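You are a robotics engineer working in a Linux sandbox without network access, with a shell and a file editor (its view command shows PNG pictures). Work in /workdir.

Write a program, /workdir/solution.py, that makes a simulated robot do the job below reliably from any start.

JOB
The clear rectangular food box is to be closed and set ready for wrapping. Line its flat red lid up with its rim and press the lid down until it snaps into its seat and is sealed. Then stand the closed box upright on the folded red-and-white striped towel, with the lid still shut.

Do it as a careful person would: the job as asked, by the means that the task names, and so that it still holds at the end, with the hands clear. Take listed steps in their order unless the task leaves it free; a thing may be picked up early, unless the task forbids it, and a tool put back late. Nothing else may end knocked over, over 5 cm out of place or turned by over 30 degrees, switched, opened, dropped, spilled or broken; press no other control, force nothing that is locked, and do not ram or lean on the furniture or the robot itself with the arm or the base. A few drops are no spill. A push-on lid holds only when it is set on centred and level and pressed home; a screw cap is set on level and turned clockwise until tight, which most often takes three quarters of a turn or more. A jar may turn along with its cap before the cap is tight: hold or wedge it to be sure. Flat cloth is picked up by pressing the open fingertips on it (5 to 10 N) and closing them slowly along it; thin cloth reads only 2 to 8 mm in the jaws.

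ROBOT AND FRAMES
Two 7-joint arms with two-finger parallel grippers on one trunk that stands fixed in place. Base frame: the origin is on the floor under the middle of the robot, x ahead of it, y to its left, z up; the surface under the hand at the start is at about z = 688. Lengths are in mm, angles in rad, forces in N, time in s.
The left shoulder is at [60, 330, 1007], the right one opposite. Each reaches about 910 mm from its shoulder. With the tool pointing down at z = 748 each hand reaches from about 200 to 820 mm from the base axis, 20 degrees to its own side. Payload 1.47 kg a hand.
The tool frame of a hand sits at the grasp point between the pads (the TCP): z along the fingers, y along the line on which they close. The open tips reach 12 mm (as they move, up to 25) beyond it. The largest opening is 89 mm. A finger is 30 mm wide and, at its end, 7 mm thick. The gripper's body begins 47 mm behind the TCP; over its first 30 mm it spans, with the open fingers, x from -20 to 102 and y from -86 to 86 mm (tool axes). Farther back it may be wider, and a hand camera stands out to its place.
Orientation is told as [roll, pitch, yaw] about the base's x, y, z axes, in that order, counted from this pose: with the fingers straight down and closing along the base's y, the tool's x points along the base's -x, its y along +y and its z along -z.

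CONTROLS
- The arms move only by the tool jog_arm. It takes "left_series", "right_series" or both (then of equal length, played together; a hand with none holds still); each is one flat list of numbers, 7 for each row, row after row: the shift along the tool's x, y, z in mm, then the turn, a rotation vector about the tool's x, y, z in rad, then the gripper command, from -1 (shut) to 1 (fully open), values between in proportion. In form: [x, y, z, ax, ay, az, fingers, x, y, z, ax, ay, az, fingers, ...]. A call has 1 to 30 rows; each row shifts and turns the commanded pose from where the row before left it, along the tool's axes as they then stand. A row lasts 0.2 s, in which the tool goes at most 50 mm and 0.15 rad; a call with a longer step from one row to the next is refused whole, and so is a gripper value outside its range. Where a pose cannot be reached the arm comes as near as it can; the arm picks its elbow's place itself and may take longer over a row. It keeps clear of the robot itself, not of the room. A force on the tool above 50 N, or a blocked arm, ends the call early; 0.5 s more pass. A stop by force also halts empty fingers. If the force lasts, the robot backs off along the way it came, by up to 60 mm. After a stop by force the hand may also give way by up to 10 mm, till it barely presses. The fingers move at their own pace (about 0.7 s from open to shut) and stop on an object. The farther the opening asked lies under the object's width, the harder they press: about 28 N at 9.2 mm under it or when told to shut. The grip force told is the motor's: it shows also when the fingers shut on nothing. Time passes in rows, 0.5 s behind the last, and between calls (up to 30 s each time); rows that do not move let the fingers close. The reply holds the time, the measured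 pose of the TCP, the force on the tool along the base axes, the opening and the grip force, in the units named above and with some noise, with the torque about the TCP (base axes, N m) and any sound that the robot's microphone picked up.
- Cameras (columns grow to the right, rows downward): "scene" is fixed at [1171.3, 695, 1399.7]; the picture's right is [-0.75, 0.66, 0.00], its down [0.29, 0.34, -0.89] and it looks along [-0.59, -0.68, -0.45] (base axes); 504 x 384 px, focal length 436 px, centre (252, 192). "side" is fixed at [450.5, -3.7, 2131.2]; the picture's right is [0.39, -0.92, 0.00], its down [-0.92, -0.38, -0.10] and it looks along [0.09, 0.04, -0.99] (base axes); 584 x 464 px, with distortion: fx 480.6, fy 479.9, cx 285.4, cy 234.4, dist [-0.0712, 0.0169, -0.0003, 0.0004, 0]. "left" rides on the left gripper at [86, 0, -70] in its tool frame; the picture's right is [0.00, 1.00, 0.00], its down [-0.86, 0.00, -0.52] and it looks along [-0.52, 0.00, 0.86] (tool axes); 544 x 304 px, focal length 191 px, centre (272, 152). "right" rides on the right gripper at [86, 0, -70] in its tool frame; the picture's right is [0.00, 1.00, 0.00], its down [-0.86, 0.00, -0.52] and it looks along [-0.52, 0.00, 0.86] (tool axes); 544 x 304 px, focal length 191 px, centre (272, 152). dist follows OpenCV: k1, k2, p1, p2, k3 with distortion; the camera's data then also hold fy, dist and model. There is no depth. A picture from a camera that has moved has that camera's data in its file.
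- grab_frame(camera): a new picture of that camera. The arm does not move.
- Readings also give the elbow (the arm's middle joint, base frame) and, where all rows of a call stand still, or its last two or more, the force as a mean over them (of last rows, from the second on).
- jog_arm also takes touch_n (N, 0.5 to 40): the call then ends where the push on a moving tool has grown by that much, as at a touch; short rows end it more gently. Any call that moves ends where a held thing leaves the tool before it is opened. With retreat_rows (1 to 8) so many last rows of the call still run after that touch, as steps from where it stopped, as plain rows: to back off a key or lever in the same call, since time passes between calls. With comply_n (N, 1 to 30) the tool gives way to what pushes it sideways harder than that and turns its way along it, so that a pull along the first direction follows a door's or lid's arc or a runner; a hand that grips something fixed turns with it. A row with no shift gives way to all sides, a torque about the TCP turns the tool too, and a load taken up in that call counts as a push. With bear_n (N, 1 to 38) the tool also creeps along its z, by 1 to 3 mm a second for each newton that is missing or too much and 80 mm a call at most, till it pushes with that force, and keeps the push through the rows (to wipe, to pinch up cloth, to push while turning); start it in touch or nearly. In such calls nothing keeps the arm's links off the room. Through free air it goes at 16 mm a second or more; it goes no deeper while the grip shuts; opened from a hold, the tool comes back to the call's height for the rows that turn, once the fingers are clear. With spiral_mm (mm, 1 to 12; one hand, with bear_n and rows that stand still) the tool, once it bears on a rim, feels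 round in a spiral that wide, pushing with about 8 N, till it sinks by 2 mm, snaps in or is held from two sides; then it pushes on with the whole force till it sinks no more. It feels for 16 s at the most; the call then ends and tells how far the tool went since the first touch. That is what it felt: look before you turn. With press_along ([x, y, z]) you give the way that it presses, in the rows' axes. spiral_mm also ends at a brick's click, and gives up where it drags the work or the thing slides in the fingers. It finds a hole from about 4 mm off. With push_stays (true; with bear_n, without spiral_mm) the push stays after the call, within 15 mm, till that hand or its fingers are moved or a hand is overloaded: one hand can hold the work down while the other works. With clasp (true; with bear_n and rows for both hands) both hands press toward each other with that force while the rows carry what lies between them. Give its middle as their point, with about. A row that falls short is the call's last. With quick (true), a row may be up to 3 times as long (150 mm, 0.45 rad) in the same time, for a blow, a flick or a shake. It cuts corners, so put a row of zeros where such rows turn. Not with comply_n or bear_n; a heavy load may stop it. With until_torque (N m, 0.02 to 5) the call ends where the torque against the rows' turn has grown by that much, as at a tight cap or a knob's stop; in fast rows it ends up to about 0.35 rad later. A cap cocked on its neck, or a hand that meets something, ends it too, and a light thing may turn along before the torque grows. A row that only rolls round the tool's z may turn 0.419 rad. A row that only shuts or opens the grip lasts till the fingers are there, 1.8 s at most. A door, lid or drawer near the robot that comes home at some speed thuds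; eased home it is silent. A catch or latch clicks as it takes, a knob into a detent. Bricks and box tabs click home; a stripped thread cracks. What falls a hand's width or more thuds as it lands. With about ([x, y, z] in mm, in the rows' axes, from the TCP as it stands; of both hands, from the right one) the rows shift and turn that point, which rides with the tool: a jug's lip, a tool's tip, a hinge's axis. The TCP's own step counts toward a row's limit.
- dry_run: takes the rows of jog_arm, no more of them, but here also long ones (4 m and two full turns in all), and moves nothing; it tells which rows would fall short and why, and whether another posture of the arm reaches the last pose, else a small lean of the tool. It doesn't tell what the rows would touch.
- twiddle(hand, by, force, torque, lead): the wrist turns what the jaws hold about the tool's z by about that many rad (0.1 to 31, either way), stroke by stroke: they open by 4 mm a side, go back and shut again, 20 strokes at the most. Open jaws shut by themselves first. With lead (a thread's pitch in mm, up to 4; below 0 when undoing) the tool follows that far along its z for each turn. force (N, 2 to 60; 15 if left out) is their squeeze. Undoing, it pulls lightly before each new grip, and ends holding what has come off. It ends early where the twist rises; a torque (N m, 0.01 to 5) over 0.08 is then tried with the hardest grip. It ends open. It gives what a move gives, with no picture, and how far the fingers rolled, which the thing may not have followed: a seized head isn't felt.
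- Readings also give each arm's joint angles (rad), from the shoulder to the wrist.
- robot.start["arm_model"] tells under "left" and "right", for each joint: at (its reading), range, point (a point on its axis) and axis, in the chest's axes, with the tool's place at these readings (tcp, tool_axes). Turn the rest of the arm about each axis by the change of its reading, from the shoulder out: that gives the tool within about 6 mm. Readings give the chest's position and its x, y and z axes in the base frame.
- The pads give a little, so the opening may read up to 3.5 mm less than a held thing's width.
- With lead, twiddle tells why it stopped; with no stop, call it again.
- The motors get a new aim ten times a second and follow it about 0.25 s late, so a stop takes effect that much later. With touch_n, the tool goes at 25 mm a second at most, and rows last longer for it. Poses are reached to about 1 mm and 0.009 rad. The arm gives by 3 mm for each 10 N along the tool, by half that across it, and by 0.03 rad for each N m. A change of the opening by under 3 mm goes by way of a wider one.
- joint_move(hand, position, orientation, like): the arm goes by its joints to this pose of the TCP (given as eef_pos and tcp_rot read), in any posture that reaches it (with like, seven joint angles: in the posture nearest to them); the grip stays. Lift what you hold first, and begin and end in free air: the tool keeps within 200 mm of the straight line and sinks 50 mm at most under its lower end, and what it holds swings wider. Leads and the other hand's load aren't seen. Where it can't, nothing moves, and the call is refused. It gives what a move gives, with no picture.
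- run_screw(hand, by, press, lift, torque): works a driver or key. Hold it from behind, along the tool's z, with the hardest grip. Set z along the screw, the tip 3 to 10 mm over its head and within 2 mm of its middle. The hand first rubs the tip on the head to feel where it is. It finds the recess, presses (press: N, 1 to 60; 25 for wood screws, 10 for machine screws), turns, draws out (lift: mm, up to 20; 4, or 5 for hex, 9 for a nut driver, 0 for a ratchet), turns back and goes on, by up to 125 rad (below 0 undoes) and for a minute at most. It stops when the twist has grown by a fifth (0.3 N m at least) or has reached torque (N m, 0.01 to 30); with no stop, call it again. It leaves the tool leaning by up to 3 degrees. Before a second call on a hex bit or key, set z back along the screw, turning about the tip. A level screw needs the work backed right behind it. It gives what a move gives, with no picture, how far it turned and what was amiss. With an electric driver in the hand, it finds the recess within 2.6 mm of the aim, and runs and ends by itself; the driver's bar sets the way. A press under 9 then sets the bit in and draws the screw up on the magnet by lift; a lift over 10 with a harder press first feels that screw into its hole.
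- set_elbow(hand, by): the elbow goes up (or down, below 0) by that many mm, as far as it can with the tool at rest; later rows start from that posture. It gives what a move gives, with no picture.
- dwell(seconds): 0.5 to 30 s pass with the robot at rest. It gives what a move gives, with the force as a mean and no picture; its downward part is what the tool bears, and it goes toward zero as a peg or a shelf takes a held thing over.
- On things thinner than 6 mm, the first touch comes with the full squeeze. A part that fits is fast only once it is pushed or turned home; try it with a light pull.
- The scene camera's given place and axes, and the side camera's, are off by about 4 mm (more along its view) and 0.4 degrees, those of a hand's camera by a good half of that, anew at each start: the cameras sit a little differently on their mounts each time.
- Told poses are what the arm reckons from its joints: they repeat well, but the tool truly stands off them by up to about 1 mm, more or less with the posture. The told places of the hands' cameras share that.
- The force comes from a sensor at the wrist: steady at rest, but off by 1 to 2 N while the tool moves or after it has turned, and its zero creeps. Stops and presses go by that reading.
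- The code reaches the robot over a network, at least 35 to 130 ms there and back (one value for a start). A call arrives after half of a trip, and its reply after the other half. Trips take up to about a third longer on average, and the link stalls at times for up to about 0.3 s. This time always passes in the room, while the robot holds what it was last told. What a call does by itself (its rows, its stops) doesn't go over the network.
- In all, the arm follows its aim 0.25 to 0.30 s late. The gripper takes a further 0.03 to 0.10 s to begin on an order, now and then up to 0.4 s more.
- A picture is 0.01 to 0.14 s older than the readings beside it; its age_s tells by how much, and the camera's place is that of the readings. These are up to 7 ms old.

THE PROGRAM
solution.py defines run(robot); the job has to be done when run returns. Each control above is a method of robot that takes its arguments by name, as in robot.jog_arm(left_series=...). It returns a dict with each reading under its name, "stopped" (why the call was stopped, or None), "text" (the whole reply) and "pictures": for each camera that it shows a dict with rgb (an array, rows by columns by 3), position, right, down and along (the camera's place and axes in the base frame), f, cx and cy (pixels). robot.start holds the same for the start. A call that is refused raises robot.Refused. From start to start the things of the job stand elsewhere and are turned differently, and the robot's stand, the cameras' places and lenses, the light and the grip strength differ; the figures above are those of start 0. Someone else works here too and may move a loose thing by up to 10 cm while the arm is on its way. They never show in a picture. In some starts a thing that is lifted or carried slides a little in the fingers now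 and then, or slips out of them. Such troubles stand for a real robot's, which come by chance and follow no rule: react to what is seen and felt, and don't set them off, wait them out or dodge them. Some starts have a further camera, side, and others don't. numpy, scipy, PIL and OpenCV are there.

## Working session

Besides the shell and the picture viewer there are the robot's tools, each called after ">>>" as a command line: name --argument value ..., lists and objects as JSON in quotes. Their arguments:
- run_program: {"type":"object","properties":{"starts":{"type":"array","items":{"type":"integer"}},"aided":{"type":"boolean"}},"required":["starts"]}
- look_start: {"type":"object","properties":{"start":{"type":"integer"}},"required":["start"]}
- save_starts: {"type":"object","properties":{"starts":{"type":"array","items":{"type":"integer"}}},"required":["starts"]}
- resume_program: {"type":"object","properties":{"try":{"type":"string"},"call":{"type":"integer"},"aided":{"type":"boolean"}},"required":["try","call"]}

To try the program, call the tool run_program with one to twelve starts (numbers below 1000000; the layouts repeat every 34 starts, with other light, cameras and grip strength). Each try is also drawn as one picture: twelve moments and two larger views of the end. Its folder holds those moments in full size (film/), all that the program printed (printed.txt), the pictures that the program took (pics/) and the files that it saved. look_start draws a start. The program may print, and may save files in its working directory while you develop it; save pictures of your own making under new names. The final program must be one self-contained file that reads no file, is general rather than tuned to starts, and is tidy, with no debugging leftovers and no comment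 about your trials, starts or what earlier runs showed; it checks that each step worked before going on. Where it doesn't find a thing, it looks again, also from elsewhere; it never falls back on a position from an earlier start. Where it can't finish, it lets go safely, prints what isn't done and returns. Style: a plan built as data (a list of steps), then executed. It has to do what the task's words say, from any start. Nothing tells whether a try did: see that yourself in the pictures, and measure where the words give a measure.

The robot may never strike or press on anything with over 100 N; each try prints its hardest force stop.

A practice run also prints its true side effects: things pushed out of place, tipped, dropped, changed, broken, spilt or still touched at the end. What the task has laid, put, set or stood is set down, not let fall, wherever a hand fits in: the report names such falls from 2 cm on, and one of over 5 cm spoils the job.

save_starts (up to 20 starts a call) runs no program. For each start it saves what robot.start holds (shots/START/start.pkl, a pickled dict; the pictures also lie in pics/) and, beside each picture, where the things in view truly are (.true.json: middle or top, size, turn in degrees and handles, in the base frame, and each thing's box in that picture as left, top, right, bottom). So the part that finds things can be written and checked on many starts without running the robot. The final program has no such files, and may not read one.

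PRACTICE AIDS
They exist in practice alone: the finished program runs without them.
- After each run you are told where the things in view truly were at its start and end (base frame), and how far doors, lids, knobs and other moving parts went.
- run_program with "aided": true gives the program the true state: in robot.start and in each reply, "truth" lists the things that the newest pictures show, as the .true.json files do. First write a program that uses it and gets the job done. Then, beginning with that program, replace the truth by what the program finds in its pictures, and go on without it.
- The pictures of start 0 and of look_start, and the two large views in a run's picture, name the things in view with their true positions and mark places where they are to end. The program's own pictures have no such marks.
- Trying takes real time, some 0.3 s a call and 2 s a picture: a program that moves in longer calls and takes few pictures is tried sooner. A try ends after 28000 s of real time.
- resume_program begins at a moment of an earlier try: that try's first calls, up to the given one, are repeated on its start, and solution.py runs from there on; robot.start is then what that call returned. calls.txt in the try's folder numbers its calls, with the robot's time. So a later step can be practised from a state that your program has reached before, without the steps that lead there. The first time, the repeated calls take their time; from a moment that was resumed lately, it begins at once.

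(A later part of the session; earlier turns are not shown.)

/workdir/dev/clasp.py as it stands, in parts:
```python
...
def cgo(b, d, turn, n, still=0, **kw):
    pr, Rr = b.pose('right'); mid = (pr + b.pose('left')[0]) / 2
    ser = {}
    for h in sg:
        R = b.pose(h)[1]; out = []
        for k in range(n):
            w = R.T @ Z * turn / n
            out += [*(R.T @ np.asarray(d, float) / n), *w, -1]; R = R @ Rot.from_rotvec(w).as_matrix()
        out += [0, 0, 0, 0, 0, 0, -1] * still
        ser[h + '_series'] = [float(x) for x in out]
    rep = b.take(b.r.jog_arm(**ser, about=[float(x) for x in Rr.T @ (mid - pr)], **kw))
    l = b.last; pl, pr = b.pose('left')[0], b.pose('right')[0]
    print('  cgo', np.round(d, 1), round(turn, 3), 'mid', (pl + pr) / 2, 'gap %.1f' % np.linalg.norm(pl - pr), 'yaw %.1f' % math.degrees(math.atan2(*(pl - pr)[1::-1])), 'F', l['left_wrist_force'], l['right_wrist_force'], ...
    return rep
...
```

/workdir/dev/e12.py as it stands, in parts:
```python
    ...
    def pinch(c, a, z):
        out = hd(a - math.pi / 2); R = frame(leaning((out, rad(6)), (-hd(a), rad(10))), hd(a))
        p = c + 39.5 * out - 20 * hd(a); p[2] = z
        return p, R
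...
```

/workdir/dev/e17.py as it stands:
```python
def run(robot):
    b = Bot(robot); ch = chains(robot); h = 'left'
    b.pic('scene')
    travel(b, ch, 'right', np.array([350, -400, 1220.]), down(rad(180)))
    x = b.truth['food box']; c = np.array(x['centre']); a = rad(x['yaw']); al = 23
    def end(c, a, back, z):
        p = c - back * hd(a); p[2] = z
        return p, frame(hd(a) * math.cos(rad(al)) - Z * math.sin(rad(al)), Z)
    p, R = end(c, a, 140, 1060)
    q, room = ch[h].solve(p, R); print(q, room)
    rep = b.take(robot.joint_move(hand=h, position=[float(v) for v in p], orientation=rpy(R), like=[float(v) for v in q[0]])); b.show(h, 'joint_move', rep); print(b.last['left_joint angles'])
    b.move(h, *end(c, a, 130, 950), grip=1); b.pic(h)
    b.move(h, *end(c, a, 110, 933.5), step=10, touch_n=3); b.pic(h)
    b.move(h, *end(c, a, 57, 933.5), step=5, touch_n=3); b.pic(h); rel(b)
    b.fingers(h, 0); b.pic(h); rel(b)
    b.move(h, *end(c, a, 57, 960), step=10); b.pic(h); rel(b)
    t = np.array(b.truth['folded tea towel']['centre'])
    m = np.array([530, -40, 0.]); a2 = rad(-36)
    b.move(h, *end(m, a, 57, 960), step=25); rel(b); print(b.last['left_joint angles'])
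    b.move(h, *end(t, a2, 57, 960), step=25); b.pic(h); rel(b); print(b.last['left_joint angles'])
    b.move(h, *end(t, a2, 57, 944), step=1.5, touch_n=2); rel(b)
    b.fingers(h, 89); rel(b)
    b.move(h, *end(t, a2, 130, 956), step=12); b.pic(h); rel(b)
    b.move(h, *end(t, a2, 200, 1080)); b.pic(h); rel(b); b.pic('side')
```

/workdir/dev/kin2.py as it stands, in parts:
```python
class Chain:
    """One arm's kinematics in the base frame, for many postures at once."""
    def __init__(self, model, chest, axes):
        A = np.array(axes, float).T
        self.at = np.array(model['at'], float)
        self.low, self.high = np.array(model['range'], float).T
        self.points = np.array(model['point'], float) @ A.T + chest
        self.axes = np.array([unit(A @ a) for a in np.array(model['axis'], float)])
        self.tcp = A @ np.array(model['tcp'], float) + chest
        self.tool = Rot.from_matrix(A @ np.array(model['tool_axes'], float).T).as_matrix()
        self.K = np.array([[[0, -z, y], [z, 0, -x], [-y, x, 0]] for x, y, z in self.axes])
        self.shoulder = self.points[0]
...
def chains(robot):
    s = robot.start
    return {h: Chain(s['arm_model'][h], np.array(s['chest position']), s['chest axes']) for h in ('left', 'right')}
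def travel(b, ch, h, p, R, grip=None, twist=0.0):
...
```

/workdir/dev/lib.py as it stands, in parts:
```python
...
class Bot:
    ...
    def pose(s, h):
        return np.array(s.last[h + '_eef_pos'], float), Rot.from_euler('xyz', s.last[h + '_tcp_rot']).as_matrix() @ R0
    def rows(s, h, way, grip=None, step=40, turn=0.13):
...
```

View /workdir/dev/v.png

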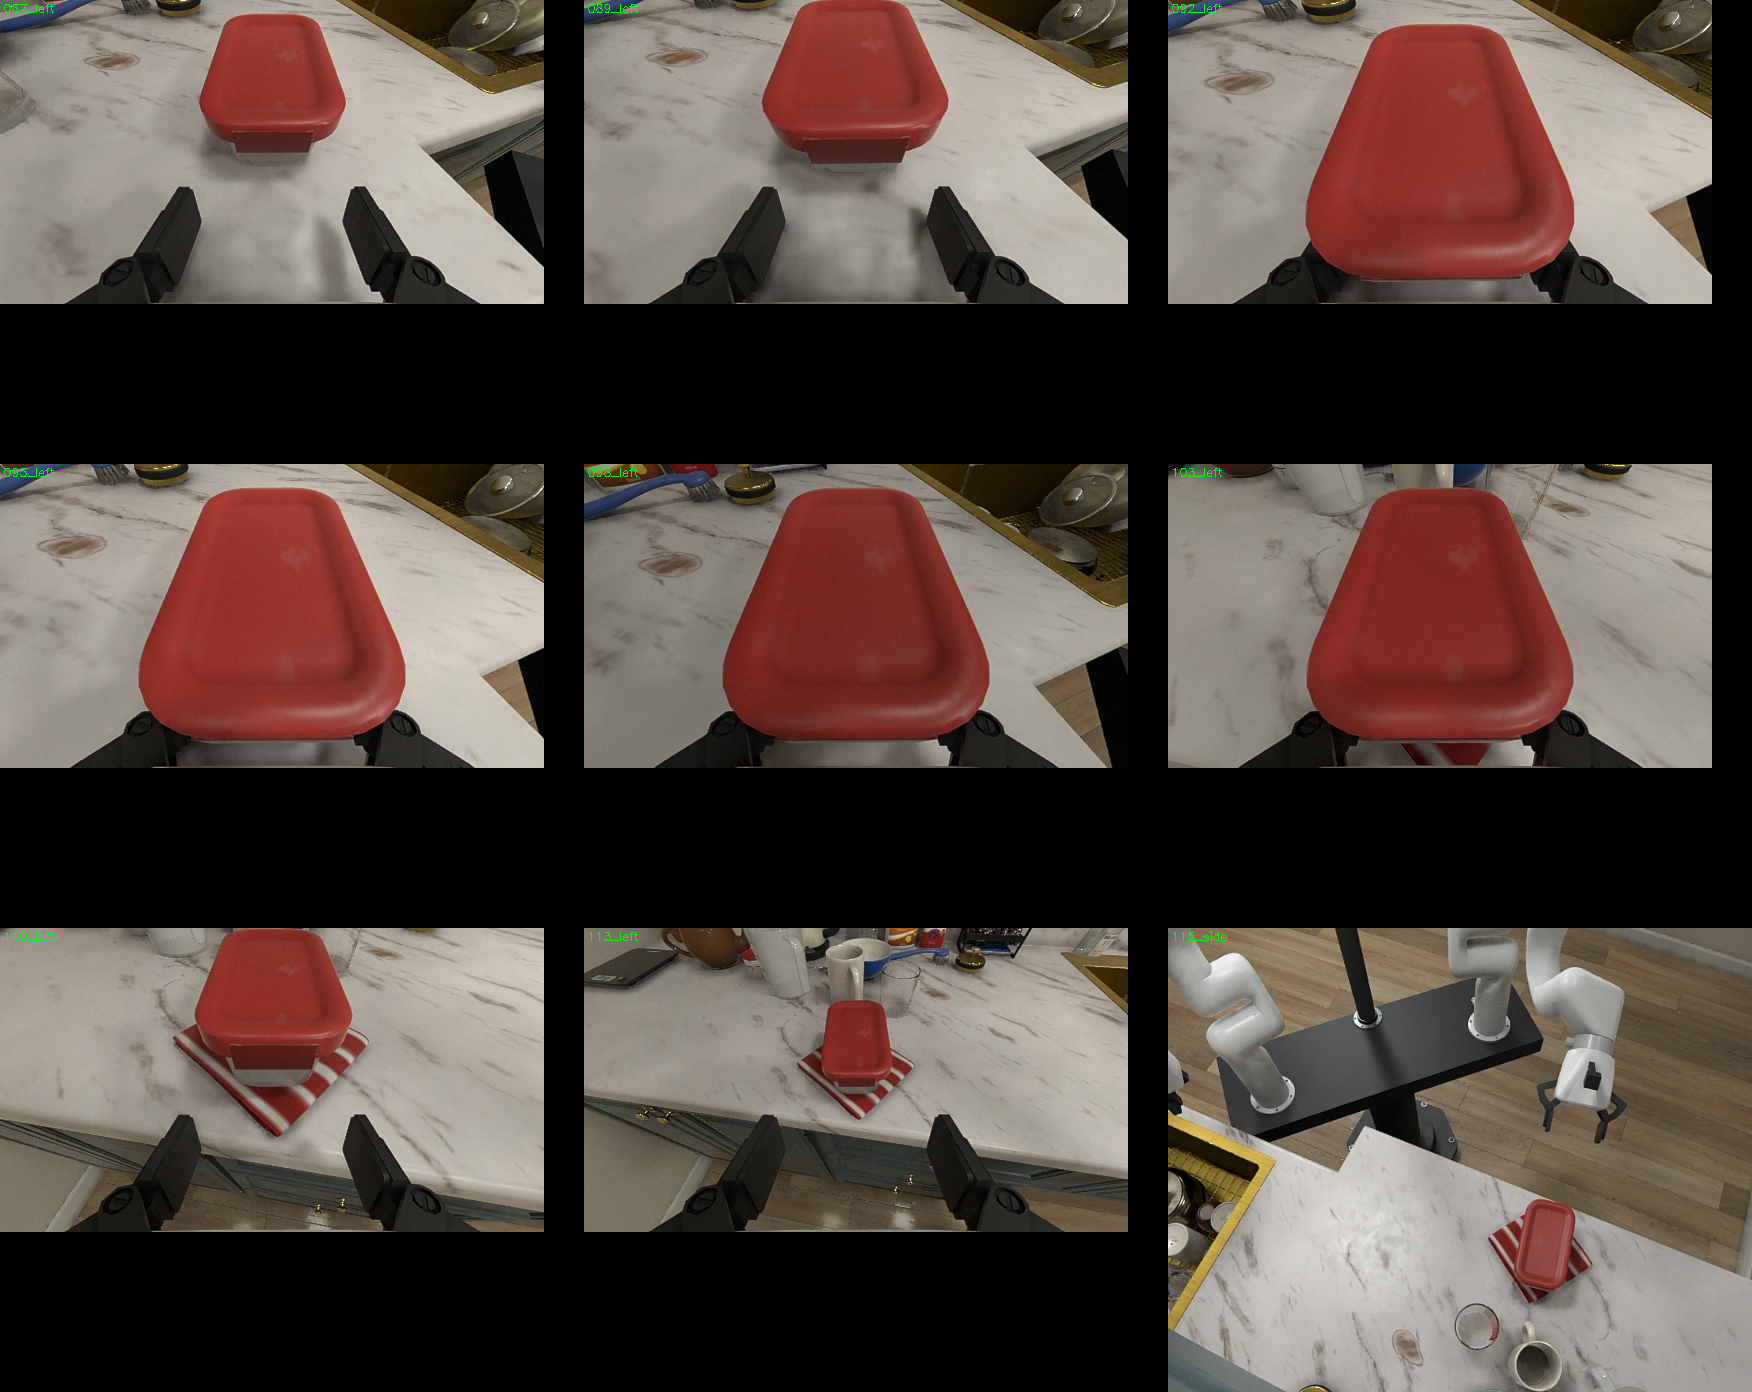

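```bash
mkdir -p /workdir/src && cd /workdir/src && cat > a_base.py <<'EOF'
"""Close the clear food box with its red lid and stand it on the striped towel.

The lid is wider than a gripper opens, so both hands clasp it by its ends. The open box is first
slid to a place that both arms reach. The closed box is carried by its body, under the lid's skirt.
Poses are 4 x 4 matrices (mm); a thing's frame lies under its middle, with x along its long side.
"""
import itertools
import math
from collections import namedtuple

import cv2
import numpy as np
from scipy.spatial.transform import Rotation

HANDS = ("left", "right")
DEG = math.pi / 180

Size = namedtuple("Size", "length width height corner")
BOX = Size(162, 90, 61, 21)         # at the rim
LID = Size(170, 98, 27, 25)         # standing on its two end tabs
TOWEL = Size(161, 161, 17, 6)
TAB_DROP = 10                       # how far the tabs hang below the lid's skirt
SEAT = 42                           # height of the seated lid's frame over the box's
PANEL = 23                          # height of the lid's sunken middle in its own frame

OPEN = 89                           # the jaws' widest opening
TIP = 24                            # shut fingertips reach this far past the TCP


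class Setback(Exception):
    """A step did not work; `redo` names the step to go on from (None: the same one)."""

    def __init__(self, why, redo=None):
        super().__init__(why)
        self.redo = redo


# ---------------------------------------------------------------------------------------- geometry

def shift(x=0.0, y=0.0, z=0.0):
    offset = np.stack(np.broadcast_arrays(x, y, z), -1)
    pose = np.tile(np.eye(4), offset.shape[:-1] + (1, 1))
    pose[..., :3, 3] = offset
    return pose


def turn(axis, angle):
    i, j = {"x": (1, 2), "y": (2, 0), "z": (0, 1)}[axis]
    pose = np.tile(np.eye(4), np.shape(angle) + (1, 1))
    pose[..., i, i] = pose[..., j, j] = np.cos(angle)
    pose[..., j, i], pose[..., i, j] = np.sin(angle), -np.sin(angle)
    return pose


def place(x, y, z, yaw):
    return shift(x, y, z) @ turn("z", yaw)


def at(pose):
    return pose[..., :3, 3]


def yaw_of(pose):
    return np.arctan2(pose[..., 1, 0], pose[..., 0, 0])


def tilt_of(pose):
    return math.acos(min(1.0, pose[2, 2]))


def levelled(pose, z):
    return place(pose[..., 0, 3], pose[..., 1, 3], z, yaw_of(pose))


def leftward(pose):
    """The same place of a symmetric thing, with its x axis pointing to the robot's left."""
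    return pose @ turn("z", np.where(pose[..., 1, 0] < 0, math.pi, 0.0))


def wrap(angle, period=2 * math.pi):
    return (angle + period / 2) % period - period / 2


def apart(a, b):
    """Level distance between two poses."""
    return np.linalg.norm(at(a)[..., :2] - at(b)[..., :2], axis=-1)


def drift(a, b):
    """About how far the ends of the box or the lid move from one pose to the other."""
    return apart(a, b) + LID.length / 2 * abs(wrap(yaw_of(a) - yaw_of(b), math.pi))


def between(a, b, share):
    """The level pose that share of the way from a to b."""
    point = at(a) + share * (at(b) - at(a))
    return place(*np.moveaxis(point, -1, 0), yaw_of(a) + share * wrap(yaw_of(b) - yaw_of(a)))


def apply(pose, points):
    return points @ np.swapaxes(pose[..., :3, :3], -1, -2) + at(pose)[..., None, :]


def outline(size, z=0.0, inset=0.0, step=6.0):
    """Evenly spaced points round a thing's rounded rectangle, anticlockwise."""
    angle = np.concatenate([np.linspace(k, k + 1, 12) for k in range(4)]) * math.pi / 2
    signs = np.repeat([[1, 1], [-1, 1], [-1, -1], [1, -1]], 12, 0)
    points = (signs * (np.array(size[:2]) / 2 - size.corner)
              + (size.corner - inset) * np.c_[np.cos(angle), np.sin(angle)])
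    points = resample(points, step)
    return np.c_[points, np.full(len(points), z)]


def resample(loop, step):
    closed = np.vstack([loop, loop[:1]])
    run = np.r_[0, np.cumsum(np.linalg.norm(np.diff(closed[:, :2], axis=0), axis=1))]
    marks = np.linspace(0, run[-1], max(8, round(run[-1] / step)), endpoint=False)
    return np.stack([np.interp(marks, run, column) for column in closed.T], 1)


def outside(points, pose, size):
    """Level distance of the points from a thing's outline, below zero within it."""
    local = (points[..., :2] - pose[:2, 3]) @ pose[:2, :2]
    over = np.abs(local) - (np.array(size[:2]) / 2 - size.corner)
    return np.linalg.norm(over.clip(0), axis=-1) + over.max(-1).clip(None, 0) - size.corner


# ------------------------------------------------------------------------------------------- grips

DOWN = np.diag([-1.0, 1.0, -1.0, 1.0])      # the tool at roll, pitch and yaw zero
AHEAD = turn("z", math.pi) @ DOWN           # fingers down, camera toward +x
WALL_LEAN = 6 * DEG                         # the box's walls taper by this much
BODY_GRIP = shift(-57, 0, 23.5) @ AHEAD @ turn("y", 67 * DEG)


def face_grip(facing, distance, along, z, outward, side, lean):
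    """The tool from above at an upright face of a thing, closing across that face. The wrist leans
    off the face by `outward`, and by `lean` away from the camera, which is on the given side."""
    return (turn("z", facing) @ shift(distance, along, z) @ turn("y", outward)
            @ turn("z", side * math.pi / 2) @ AHEAD @ turn("y", lean))


def wall_grip(wall, along, side, lean, tip=0.0):
    """A pinch on one of the open box's four walls; `tip` leans it further, for more reach."""
    distance = np.where(wall % 2, BOX.width, BOX.length) / 2 - 5
    return face_grip(wall * math.pi / 2, distance, along, BOX.height - 1, WALL_LEAN + tip, side, lean)


def clasp_grip(hand, lean, gap=0.0, z=0.0):
    """Shut fingers that bear with their step on the lid's tab, both cameras on its -y side."""
    facing, side = (0.0, -1) if hand == "left" else (math.pi, 1)
    return face_grip(facing, LID.length / 2 + gap, 0, 21 + z, 13 * DEG, side, lean) @ shift(0, 13 * side, -14)


def backed(pose, distance):
    """The tool drawn back along its own axis."""
    return pose @ shift(z=-distance)


EOF
cat > c_arms.py <<'EOF'
# -------------------------------------------------------------------------------------------- arms

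class Chain:
    """One arm's kinematics in the base frame, for many postures at once."""

    def __init__(self, model, chest, chest_axes):
        to_base = np.array(chest_axes, float)
        self.zero = np.array(model["at"], float)
        self.low, self.high = np.array(model["range"], float).T
        self.low[3], self.high[3] = 0.55, 2.8           # the elbow neither stretched nor folded
        self.low[5] = 0.2                               # the wrist bent, always the same way
        self.points = np.array(model["point"]) @ to_base + chest
        self.axes = np.array(model["axis"]) @ to_base
        self.axes /= np.linalg.norm(self.axes, axis=1, keepdims=True)
        self.cross = np.cross(np.eye(3), self.axes[:, None])
        self.tool = shift(*np.array(model["tcp"]) @ to_base + chest)
        self.tool[:3, :3] = Rotation.from_matrix((np.array(model["tool_axes"]) @ to_base).T).as_matrix()
        self.shoulder = shift(*self.points[0])

    def forward(self, q):
        """The tool's poses, and each joint's place and axis."""
        angle = (q - self.zero)[..., None, None]
        turns = np.eye(3) + np.sin(angle) * self.cross + (1 - np.cos(angle)) * (self.cross @ self.cross)
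        moved = shift(np.zeros(len(q)))
        points, axes = np.empty((2, len(q), 7, 3))
        for i in range(7):
            points[:, i] = moved[:, :3, :3] @ self.points[i] + at(moved)
            axes[:, i] = moved[:, :3, :3] @ self.axes[i]
            moved[:, :3, :3] = moved[:, :3, :3] @ turns[:, i]
            moved[:, :3, 3] = points[:, i] - moved[:, :3, :3] @ self.points[i]
        return moved @ self.tool, points, axes

    def guess(self, poses):
        wrist = at(backed(poses, 200)) - at(self.shoulder)
        q = np.tile([0, 0.1, 0, 1.7, 0, 1.5, 0], (len(poses), 1))
        q[:, 0] = np.arctan2(wrist[:, 1], wrist[:, 0])
        rest = np.linalg.inv(self.forward(q)[0]) @ poses
        q[:, 6] = np.arctan2(rest[:, 1, 0] - rest[:, 0, 1], rest[:, 0, 0] + rest[:, 1, 1])
        return q

    def solve(self, poses, seed=None, floor=-math.inf):
        """Elbow-up postures for the poses and the room they leave, in rad to the nearest joint
        limit; below zero where a pose is out of reach or the wrist would touch the floor level."""
        q = self.guess(poses) if seed is None else seed.copy()
        todo = np.arange(len(q))
        for _ in range(25):
            tool, points, axes = self.forward(q[todo])
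            twist = poses[todo, :3, :3] @ np.swapaxes(tool[:, :3, :3], 1, 2)
            miss = np.c_[(at(poses[todo]) - at(tool)) / 300, Rotation.from_matrix(twist).as_rotvec()]
            columns = np.concatenate([np.cross(axes, at(tool)[:, None] - points) / 300, axes], 2)
            columns[:, 2] = 0
            damped = np.swapaxes(columns, 1, 2) @ columns + 2e-3 * np.eye(6)
            step = (columns @ np.linalg.solve(damped, miss[..., None]))[..., 0]
            q[todo] += step / np.maximum(1, np.abs(step).max(1, keepdims=True) / 0.4)
            todo = todo[np.linalg.norm(miss, axis=1) > 4e-3]
            if not len(todo):
                break
        if seed is None:
            q[:, 6] = wrap(q[:, 6])
        room = np.minimum(q - self.low, self.high - q).min(1)
        _, points, axes = self.forward(q)
        wrist = np.minimum(points[:, 5, 2], points[:, 5, 2] + 60 * axes[:, 5, 2]) - 45
        room = np.minimum(room, (wrist - floor) / 100)
        room[todo] = -1
        return q, room

    def room(self, path, floor=-math.inf):
        """The least room along a path, given as a list of equally shaped arrays of poses."""
        path = np.broadcast_arrays(*path)
        least = np.full(path[0].shape[:-2], math.inf).ravel()
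        alive, q = np.arange(len(least)), None
        for poses in path:
            if len(alive):
                q, room = self.solve(poses.reshape(-1, 4, 4)[alive], q, floor)
                least[alive] = np.minimum(least[alive], room)
                alive, q = alive[room > 0], q[room > 0]
        return least.reshape(path[0].shape[:-2])


class Rig:
    """The robot's controls in terms of poses, with the latest readings."""

    def __init__(self, robot):
        self.robot = robot
        self.now = dict(robot.start)
        self.chains = {hand: Chain(self.now["arm_model"][hand], self.now["chest position"], self.now["chest axes"])
                       for hand in HANDS}
        self.opening = {hand: self.width(hand) for hand in HANDS}
        self.sounds = []

    def call(self, control, **arguments):
        reply = getattr(self.robot, control)(**arguments)
        self.now.update(reply)
        self.sounds += [line for line in reply["text"].splitlines() if line.startswith("heard")]
        return reply

    def pose(self, hand):
        pose = shift(*self.now[hand + "_eef_pos"])
        pose[:3, :3] = Rotation.from_euler("xyz", self.now[hand + "_tcp_rot"]).as_matrix()
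        return pose @ DOWN

    def width(self, hand):
        return self.now[hand + "_width"]

    def force(self, hand):
        return np.array(self.now[hand + "_wrist_force"])

    def command(self, hand):
        return min(1.0, 2 * self.opening[hand] / OPEN - 1)

    def rows(self, paths, step, about=None):
        """Each hand's rows through its poses, all hands reaching their n-th pose together."""
        poses = {hand: self.pose(hand) for hand in paths}
        points = {hand: np.r_[0.0, 0, 0, 1] if about is None else np.linalg.solve(pose, np.r_[about, 1])
                  for hand, pose in poses.items()}
        rows = {hand: [] for hand in paths}
        for goals in zip(*paths.values()):
            legs = {hand: ((goal - poses[hand])[:3] @ points[hand],
                           Rotation.from_matrix(poses[hand][:3, :3].T @ goal[:3, :3]).as_rotvec())
                    for hand, goal in zip(paths, goals)}
            count = math.ceil(max(max(np.linalg.norm(way) / step, np.linalg.norm(twist) / min(0.14, step / 120), 1)
                                  for way, twist in legs.values()))
            for (hand, (way, twist)), goal in zip(legs.items(), goals):
                for k in range(count):
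                    axes = poses[hand][:3, :3] @ Rotation.from_rotvec(twist * k / count).as_matrix()
                    rows[hand].append([*way @ axes / count, *twist / count, self.command(hand)])
                poses[hand] = goal
        return rows

    def play(self, rows, **options):
        """Run the rows; False if the robot ended them early."""
        for first in range(0, len(next(iter(rows.values()))), 30):
            series = {hand + "_series": np.ravel(part[first:first + 30]).tolist() for hand, part in rows.items()}
            reply = self.call("jog_arm", **series, **options)
            if reply["stopped"]:
                return False
        return True

    def still(self, hand, count):
        return [[0.0] * 6 + [self.command(hand)]] * count

    def miss(self, hand, goal):
        return np.linalg.norm(at(backed(self.pose(hand), 100)) - at(backed(goal, 100)))

    def move(self, paths, step=40):
        """Take the hands through their poses, `step` mm a row, and check that they arrive."""
        if not self.play(self.rows(paths, step)):
            raise Setback("a move was stopped: %s" % self.now["stopped"])
        for tolerance in (2.5, 8):
            late = {hand: path[-1:] for hand, path in paths.items() if self.miss(hand, path[-1]) > tolerance}
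            if late and (tolerance == 8 or not self.play(self.rows(late, step))):
                raise Setback("the %s hand did not get to its place" % next(iter(late)))

    def feel(self, paths, step=5, touch=3):
        """Move gently; True if a hand touched something on the way."""
        return not self.play(self.rows(paths, step), touch_n=touch)

    def travel(self, goals):
        """Straight through free air, each wrist turning the way round that its joints allow."""
        shares = np.linspace(0, 1, 7)[1:, None]
        paths = {}
        for hand, goal in goals.items():
            chain, start = self.chains[hand], at(self.pose(hand))
            q = np.array(self.now[hand + "_joint angles"])
            path = chain.forward(q + shares * (chain.solve(goal[None])[0] - q))[0]
            path[:, :3, 3] = start + shares * (at(goal) - start)
            paths[hand] = [*path[:-1], goal]
        self.move(paths, 48)

    def swing(self, hand, goal):
        """Go by the joints, into the elbow-up posture."""
        like = self.chains[hand].solve(goal[None])[0][0]
        angles = Rotation.from_matrix((goal @ DOWN)[:3, :3]).as_euler("xyz")
        self.call("joint_move", hand=hand, position=at(goal).tolist(), orientation=angles.tolist(), like=like.tolist())
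        if self.miss(hand, goal) > 15:
            raise Setback("the %s arm did not get into its posture" % hand)

    def fingers(self, hand, opening):
        self.opening[hand] = opening
        self.play({hand: self.still(hand, 2)})

    def clasp(self, paths, middle, step):
        """Carry what lies between the hands, pressing on it from both sides."""
        rows = {hand: part + self.still(hand, 2) for hand, part in self.rows(paths, step, middle).items()}
        about = np.linalg.solve(self.pose("right"), np.r_[middle, 1])[:3]
        return self.play(rows, clasp=True, bear_n=10, about=about.tolist())


EOF
cat > d_plan.py <<'EOF'
# ---------------------------------------------------------------------------------------- planning

LID_LIFT = BOX.height + 12          # the carried lid's tabs clear the rim
BOX_LIFT = TOWEL.height + 15        # the carried box clears the towel
PEEP = shift(0, 75, LID_LIFT)       # from here, beside the box, the clasping hands' cameras see its rim
NUDGE = shift(14, 13, SEAT)         # seating the lid pushes the box about this far
REACH_IN = 75                       # the body grip is entered from this far back


def options(*choices):
    """All combinations of the choices, one array for each."""
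    return np.array(list(itertools.product(*choices)), float).T


def strain(room):
    """The cost of a posture with that much room."""
    return np.where(room > 0.03, 150 * (0.45 - room).clip(0), math.inf)


def best(costs):
    """Along the first axis: the cheapest option's index and its cost."""
    return costs.argmin(0), costs.min(0)


def plan_clasp(chains, lid, boxes):
    """For each place of the box, each hand's lean for taking the lid there, and the cost."""
    lid, boxes = leftward(lid), leftward(boxes)
    lifted = levelled(lid, boxes[0, 2, 3] + LID_LIFT)
    path = [lid, lifted, between(lifted, boxes @ PEEP, 0.5), boxes @ PEEP, boxes @ shift(-8, -7, LID_LIFT),
            boxes @ NUDGE, boxes @ NUDGE @ shift(z=45)]
    leans = np.array([0, 12, 24, -12]) * DEG
    chosen, total = {}, 0
    for hand in HANDS:
        grips = clasp_grip(hand, leans)[:, None]
        room = chains[hand].room([lid @ clasp_grip(hand, leans, 20, 75)[:, None]] + [pose @ grips for pose in path])
        index, cost = best(strain(room) + np.abs(leans[:, None]) / DEG / 2)
        chosen[hand], total = leans[index], total + cost
    return chosen, total + 0.1 * np.abs(yaw_of(boxes) - yaw_of(lid)) / DEG


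def plan_press(chains, lids):
    """For each place of the seated lid: the hand and the pose that touch its middle, and the cost."""
    poses, costs = [], []
    for hand in HANDS:
        out = at(lids) - at(chains[hand].shoulder)
        poses.append(place(*at(lids).T, np.arctan2(out[:, 1], out[:, 0])) @ shift(z=PANEL + TIP) @ AHEAD)
        costs.append(strain(chains[hand].room([backed(poses[-1], 40), poses[-1]])))
    index, cost = best(np.array(costs))
    return index, np.array(poses)[index, np.arange(len(lids))], cost


def carry_path(boxes, towel, cleared, swivel):
    """The closed box's poses to the towel. It goes by way of `cleared`, the place that the lid has
    left, since that is known to be free."""
    lifted = boxes @ shift(z=BOX_LIFT)
    goal = place(*at(towel), yaw_of(boxes) + swivel) @ shift(z=TOWEL.height)
    detour = np.where(apart(boxes, towel) > TOWEL.length, 0.6, 0.0)[..., None]
    corner = lifted.copy()
    corner[..., :2, 3] += detour * (at(cleared) - at(boxes))[..., :2]
    over = levelled(goal, towel[2, 3] + BOX_LIFT)
    return [lifted, corner, between(corner, over, 0.5), over, goal]


def plan_carry(chains, boxes, towel, cleared):
    """For each place of the closed box, gripped at its -x end: the hand, the turn on the way to the
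    towel, and the cost."""
    swivels = np.arange(-45, 46, 15) * DEG
    path = [boxes] + carry_path(boxes, towel, cleared, swivels[:, None])
    tools = [backed(boxes @ BODY_GRIP, REACH_IN)] + [pose @ BODY_GRIP for pose in path]
    tools.append(backed(tools[-1], REACH_IN))
    costs = np.concatenate([strain(chains[hand].room(tools, towel[2, 3] + 10)) + np.abs(swivels[:, None]) / DEG / 10
                            for hand in HANDS])
    index, cost = best(costs)
    return index // len(swivels), swivels[index % len(swivels)], cost


def clearance(boxes, lid, towel):
    """How far the box keeps from the towel, the lid and the fingers that will clasp the lid."""
    rim = apply(boxes, outline(BOX, step=15))
    fingers = Size(LID.length + 80, 30, 0, 5)
    return np.min([outside(rim, *other).min(-1) for other in ((lid, LID), (lid, fingers), (towel, TOWEL))], 0)


def workable(chains, boxes, lid, towel):
    """The cost of closing the box at each of these places and carrying it off by its -x end."""
    cost = np.where(outside(at(boxes @ shift(-160)), towel, TOWEL) > 25, 0.0, math.inf)
    for part in (lambda some: plan_press(chains, leftward(some) @ NUDGE),
                 lambda some: plan_carry(chains, leftward(some) @ NUDGE @ shift(z=-SEAT) @ turn(
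                     "z", yaw_of(some) - yaw_of(leftward(some))), towel, lid),
                 lambda some: plan_clasp(chains, lid, some)):
        alive = np.isfinite(cost)
        if alive.any():
            cost[alive] += part(boxes[alive])[-1]
    return cost


def slide_path(box, goals, lid, spin):
    """The open box's poses to each goal: it does its turning while still clear of the lid."""
    away = at(goals) - at(lid)
    spare = (165 / np.linalg.norm(away, axis=-1, keepdims=True) - 1).clip(0)
    way = at(goals) + spare * away - at(box)
    path = [place(*np.moveaxis(at(box) + share * way, -1, 0), yaw_of(box) + share ** 1.5 * spin)
            for share in np.linspace(0, 1, 7)[1:]]
    return path + [place(*np.moveaxis(at(goals), -1, 0), yaw_of(box) + spin)]


def work_place(chains, box, lid, towel):
    """The best place for closing the box, on the free stretch between the lid and the box."""
    way = at(box) - at(lid)
    along, across, yaw = options(range(100, 221, 15), range(-75, 76, 25), np.arange(0, 360, 10) * DEG)
    spots = at(place(*at(lid), math.atan2(way[1], way[0])) @ shift(along, across))
    goals = place(spots[:, 0], spots[:, 1], box[2, 3], yaw)
    spin = wrap(yaw - yaw_of(box), math.pi)
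    free = np.min([clearance(pose, lid, towel) for pose in slide_path(box, goals, lid, spin)[1:]], 0)
    keep = (free > 8) & (clearance(goals, lid, towel) > 18)
    cost = workable(chains, goals[keep], lid, towel) + 0.3 * np.abs(across[keep]) + 0.1 * along[keep]
    if not np.isfinite(cost).any():
        raise Setback("no place for the box suits both arms")
    return goals[keep][cost.argmin()]


def plan_slide(chains, box, goal, lid):
    """The hand, the pinch (as taken and as carried) and the box's path to the goal. Where no pinch
    lasts all the way, the path leaves some of the turning to a second pinch."""
    wall, along, side, lean, tip = options(range(4), (0, -40, 40), (-1, 1), np.array([0, 12, 24, 34]) * DEG,
                                           np.array([0, 10, 20]) * DEG)
    keep = (wall % 2 == 1) | (along == 0)
    wall, along, side, lean, tip = (values[keep] for values in (wall, along, side, lean, tip))
    taken, carried = wall_grip(wall, along, side, lean, tip), wall_grip(wall, along, side, lean)
    effort = 0.5 * lean / DEG + 3 * tip / DEG + 0.1 * np.abs(along) + 12 * (wall % 2 == 0)
    spin = wrap(yaw_of(goal) - yaw_of(box), math.pi)
    plans = []
    for hand, share in itertools.product(HANDS, (1, 0.5, 0)):
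        path = slide_path(box, goal, lid, share * spin)[:None if share == 1 else -1]
        tools = [backed(box @ taken, 60), box @ taken, path[0] @ taken, path[1] @ taken]
        tools += [pose @ carried for pose in path[2:]]
        index, cost = best(strain(chains[hand].room(tools + [backed(tools[-1], 60)])) + effort + 150 * (1 - share))
        plans.append((cost, hand, taken[index], carried[index], path))
    cost, *plan = min(plans, key=lambda entry: entry[0])
    if not np.isfinite(cost):
        raise Setback("the box is out of reach")
    return plan


def plan_view(chains, mounts, thing):
    """The hand and the pose from which its camera looks down on a thing best."""
    back, height, slant = options((0, 60, 120, 180, 260, -50), (240, 300), np.array([0, 30, -30]) * DEG)
    plans = []
    for hand in HANDS:
        out = at(thing) - at(chains[hand].shoulder)
        eye, along = mounts[hand]
        lean = np.arctan2(back, height - BOX.height) + math.atan2(-along[0], along[2]) - 12 * DEG
        poses = (place(*at(thing), math.atan2(out[1], out[0]) + slant) @ shift(-back, 0, height)
                 @ AHEAD @ turn("y", lean) @ shift(*-eye))
        low = poses[:, 2, 3] < thing[2, 3] + 140
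        index, cost = best(strain(chains[hand].room([poses])) + 0.2 * np.abs(back) + 0.1 * height
                           + 10 * np.abs(slant) + np.where(low, math.inf, 0))
        plans.append((cost, hand, poses[index]))
    cost, *plan = min(plans, key=lambda entry: entry[0])
    if not np.isfinite(cost):
        raise Setback("no hand can look at that place")
    return plan


EOF
cat > /workdir/dev/p1.py <<'EOF'
import pickle, json, glob, time, sys
for f in ('a_base','c_arms','d_plan'): exec(open(f'/workdir/src/{f}.py').read())
np.set_printoptions(precision=2, suppress=True, linewidth=170)
def truth(i):
    th={}
    for f in glob.glob(f'/workdir/shots/{i}/pics/*.true.json'):
        for t in json.load(open(f))['things']: th[t['name']]=t
    return {k:place(*th[n]['centre'][:2],910,th[n]['yaw']*DEG) for k,n in (('box','food box'),('lid','lid'),('towel','folded tea towel'))}, th
class Rb: pass
def rig(i):
    r=Rb(); r.start=pickle.load(open(f'/workdir/shots/{i}/start.pkl','rb')); return Rig(r)
def pp(T): return '(%.0f,%.0f,%.0f°)'%(T[0,3],T[1,3],yaw_of(T)/DEG)
if __name__=='__main__':
  for i in range(20):
    g=rig(i); w,th=truth(i); t=time.time(); ch=g.chains
    W=work_place(ch,w['box'],w['lid'],w['towel']); t1=time.time()-t
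    le,c1=plan_clasp(ch,w['lid'],W[None]); hi,sw,c2=plan_carry(ch,W[None],w['towel'],w['lid'])
    hand,tk,cr,path=plan_slide(ch,w['box'],W,w['lid'])
    F=np.linalg.inv(leftward(w['lid']))@W
    print(i,'box',pp(w['box']),'W',pp(W),'s,n %.0f %.0f'%(F[0,3],-F[1,3]),'clasp',[round(le[h][0]/DEG) for h in HANDS],c1.round(),'carry',hi,sw/DEG,c2.round(),'slide',hand,at(tk).round(),'lean %.0f'%(math.acos(-tk[2,2])/DEG),len(path),'t %.1f %.1f'%(t1,time.time()-t))
EOF
python /workdir/dev/p1.py
```

```text
0 box (733,-213,54°) W (636,-127,-80°) s,n 10 160 clasp [0, 0] [9.] carry [0] [15.] [1.] slide right [ 0. 40. 60.] lean 6 7 t 4.4 4.9
1 box (739,-186,-30°) W (645,-116,-80°) s,n 24 158 clasp [0, 0] [9.] carry [0] [0.] [0.] slide right [-40. -40.  60.] lean 6 7 t 4.4 4.9
2 box (726,-274,162°) W (618,-144,-80°) s,n -15 159 clasp [0, 0] [9.] carry [0] [15.] [1.] slide right [40. 40. 60.] lean 6 7 t 5.7 6.3
3 box (610,409,49°) W (448,349,90°) s,n -1 118 clasp [-12, 12] [20.] carry [0] [30.] [3.] slide left [ -0. -40.  60.] lean 6 7 t 3.1 3.6
4 box (548,251,28°) W (442,275,-90°) s,n -25 112 clasp [-12, 0] [24.] carry [0] [15.] [1.] slide left [ -0. -40.  60.] lean 6 7 t 5.2 5.7
5 box (770,-245,14°) W (636,-127,-80°) s,n 10 160 clasp [0, 0] [9.] carry [0] [0.] [0.] slide right [ 0. 40. 60.] lean 13 7 t 4.1 4.5
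6 box (812,-278,50°) W (637,-126,-80°) s,n 11 160 clasp [0, 0] [9.] carry [0] [0.] [0.] slide right [-40.  40.  60.] lean 13 7 t 4.6 4.9
7 box (767,-276,-55°) W (628,-135,-70°) s,n -1 160 clasp [0, 0] [10.] carry [0] [0.] [0.] slide right [-40. -40.  60.] lean 6 7 t 4.3 4.6
8 box (711,-297,-113°) W (640,-190,-80°) s,n -32 157 clasp [12, 0] [11.] carry [0] [0.] [0.] slide right [ -0. -40.  60.] lean 6 7 t 3.7 4.0
9 box (718,-268,21°) W (617,-145,-80°) s,n -16 159 clasp [0, 0] [9.] carry [0] [0.] [0.] slide right [-40.  40.  60.] lean 6 7 t 4.1 4.5
10 box (709,-256,-17°) W (601,-162,-90°) s,n 10 160 clasp [0, -12] [25.] carry [0] [15.] [1.] slide right [ -0. -40.  60.] lean 6 7 t 5.5 6.1
11 box (607,325,145°) W (445,310,90°) s,n 10 115 clasp [-12, 0] [24.] carry [0] [30.] [3.] slide left [ -0. -40.  60.] lean 6 7 t 5.0 5.3
12 box (773,-230,-40°) W (651,-166,-90°) s,n -7 147 clasp [12, 0] [10.] carry [0] [45.] [4.] slide right [ -0. -40.  60.] lean 13 7 t 3.0 3.3
13 box (624,-224,0°) W (585,-178,90°) s,n -13 159 clasp [0, -12] [25.] carry [1] [0.] [0.] slide right [ 0. 40. 60.] lean 6 7 t 4.7 5.1
14 box (768,-191,-69°) W (649,-110,-80°) s,n 31 157 clasp [0, 0] [9.] carry [0] [15.] [1.] slide right [ -0. -40.  60.] lean 13 7 t 3.3 3.6
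15 box (750,-175,-134°) W (650,-109,-80°) s,n 32 157 clasp [0, 0] [9.] carry [0] [15.] [1.] slide right [ 40. -40.  60.] lean 6 7 t 3.7 4.0
16 box (750,-313,77°) W (616,-146,-80°) s,n -18 159 clasp [0, 0] [9.] carry [0] [0.] [0.] slide right [ 0. 40. 60.] lean 6 7 t 4.7 5.1
17 box (786,-269,-174°) W (634,-129,-80°) s,n 7 160 clasp [0, 0] [9.] carry [0] [0.] [0.] slide right [40. 40. 60.] lean 13 7 t 4.5 5.0
18 box (881,-277,-120°) W (658,-158,-90°) s,n 3 147 clasp [12, 0] [10.] carry [0] [30.] [3.] slide right [ 40. -40.  60.] lean 34 7 t 2.8 3.2
19 box (773,-210,151°) W (636,-107,70°) s,n -26 145 clasp [12, 0] [8.] carry [1] [0.] [0.] slide right [ 0. 40. 60.] lean 13 7 t 3.5 4.0
```

```bash
cd /workdir; ls runs/020_start1/pics | head; cat runs/020_start1/pics/087_left.json; echo; cat runs/020_start1/pics/087_left.true.json 2>/dev/null | head -c 900; echo; python - <<'EOF'
import sys; sys.argv=['x']
exec(open('/workdir/dev/p1.py').read().split("if __name__")[0])
for i in range(20):
    g=rig(i); w,th=truth(i)
    sp=th.get('spray head'); 
    print(i,[at(g.pose(h)).round() for h in HANDS],[round(g.now[h+'_joint angles'][6],1) for h in HANDS], sp and sp['centre'], [k for k in th if 'tap' in k or 'fau' in k])
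print(g.now['pictures']['left'].keys())
EOF
```

```text
081_right.json
081_right.png
082_scene.json
082_scene.png
087_left.json
087_left.png
089_left.json
089_left.png
092_left.json
092_left.png
{"position": [512.1, -37.5, 1056.1], "right": [-0.9046, -0.4262, 0.0059], "down": [-0.3479, 0.7303, -0.5879], "along": [0.2462, -0.5339, -0.8089], "f": 191.1, "cx": 272.0, "cy": 152.0, "age_s": 0.121}

0 [array([ 360.,  155., 1251.]), array([ 331., -625., 1206.])] [-2.5, 2.4] [264.0, -825.0, 1159.0] ['tap spout', 'tap lever']
1 [array([ 313.,   67., 1251.]), array([ 338., -199., 1152.])] [-2.4, -2.4] None []
2 [array([ 384.,   78., 1165.]), array([ 336., -201., 1148.])] [-2.5, -2.4] None []
3 [array([ 270.,  284., 1230.]), array([ 327., -329., 1230.])] [-2.5, -2.4] [720.0, -397.0, 1159.0] []
4 [array([ 396.,  528., 1178.]), array([ 327., -330., 1178.])] [2.5, -2.5] None []
5 [array([ 374.,  116., 1210.]), array([ 309., -644., 1214.])] [-2.5, 2.2] [264.0, -825.0, 1159.0] ['tap spout', 'tap lever', 'tap temperature knob']
6 [array([ 386.,   69., 1175.]), array([ 328., -214., 1158.])] [-2.5, -2.4] None []
7 [array([ 374.,  115., 1150.]), array([ 346., -183., 1155.])] [-2.5, -2.4] None []
8 [array([ 375.,  110., 1163.]), array([ 340., -193., 1245.])] [-2.5, -2.4] None []
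9 [array([ 315.,   60., 1245.]), array([ 302., -650., 1177.])] [-2.4, 2.3] [264.0, -825.0, 1159.0] ['tap spout', 'tap lever', 'tap temperature knob']
10 [array([ 376.,  112., 1215.]), array([ 331., -209., 1198.])] [-2.5, -2.4] None []
11 [array([ 366.,  526., 1151.]), array([ 327., -330., 1151.])] [2.5, 2.6] None []
12 [array([ 377.,  105., 1222.]), array([ 254., -551., 1248.])] [-2.5, 2.3] [299.0, -861.0, 1159.0] ['tap spout']
13 [array([ 315.,   56., 1255.]), array([ 304., -648., 1198.])] [-2.3, 2.2] [229.0, -861.0, 1159.0] ['tap spout', 'tap lever']
14 [array([ 369.,  130., 1213.]), array([ 334., -622., 1200.])] [-2.5, 2.4] [264.0, -825.0, 1159.0] ['tap spout']
15 [array([ 368.,  134., 1180.]), array([ 358., -158., 1156.])] [-2.5, -2.4] None []
16 [array([ 377.,  106., 1179.]), array([ 304., -647., 1169.])] [-2.5, 2.3] [264.0, -825.0, 1159.0] ['tap spout', 'tap temperature knob']
17 [array([ 376.,  109., 1215.]), array([ 315., -639., 1199.])] [-2.5, 2.3] [264.0, -825.0, 1159.0] ['tap spout', 'tap lever', 'tap temperature knob']
18 [array([ 368.,  134., 1168.]), array([ 346., -181., 1179.])] [-2.5, -2.4] None []
19 [array([ 371.,  127., 1166.]), array([ 327., -628., 1222.])] [-2.5, 2.3] [299.0, -790.0, 1159.0] ['tap spout', 'tap lever', 'tap temperature knob']
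dict_keys(['position', 'right', 'down', 'along', 'f', 'cx', 'cy', 'age_s', 'rgb'])
```

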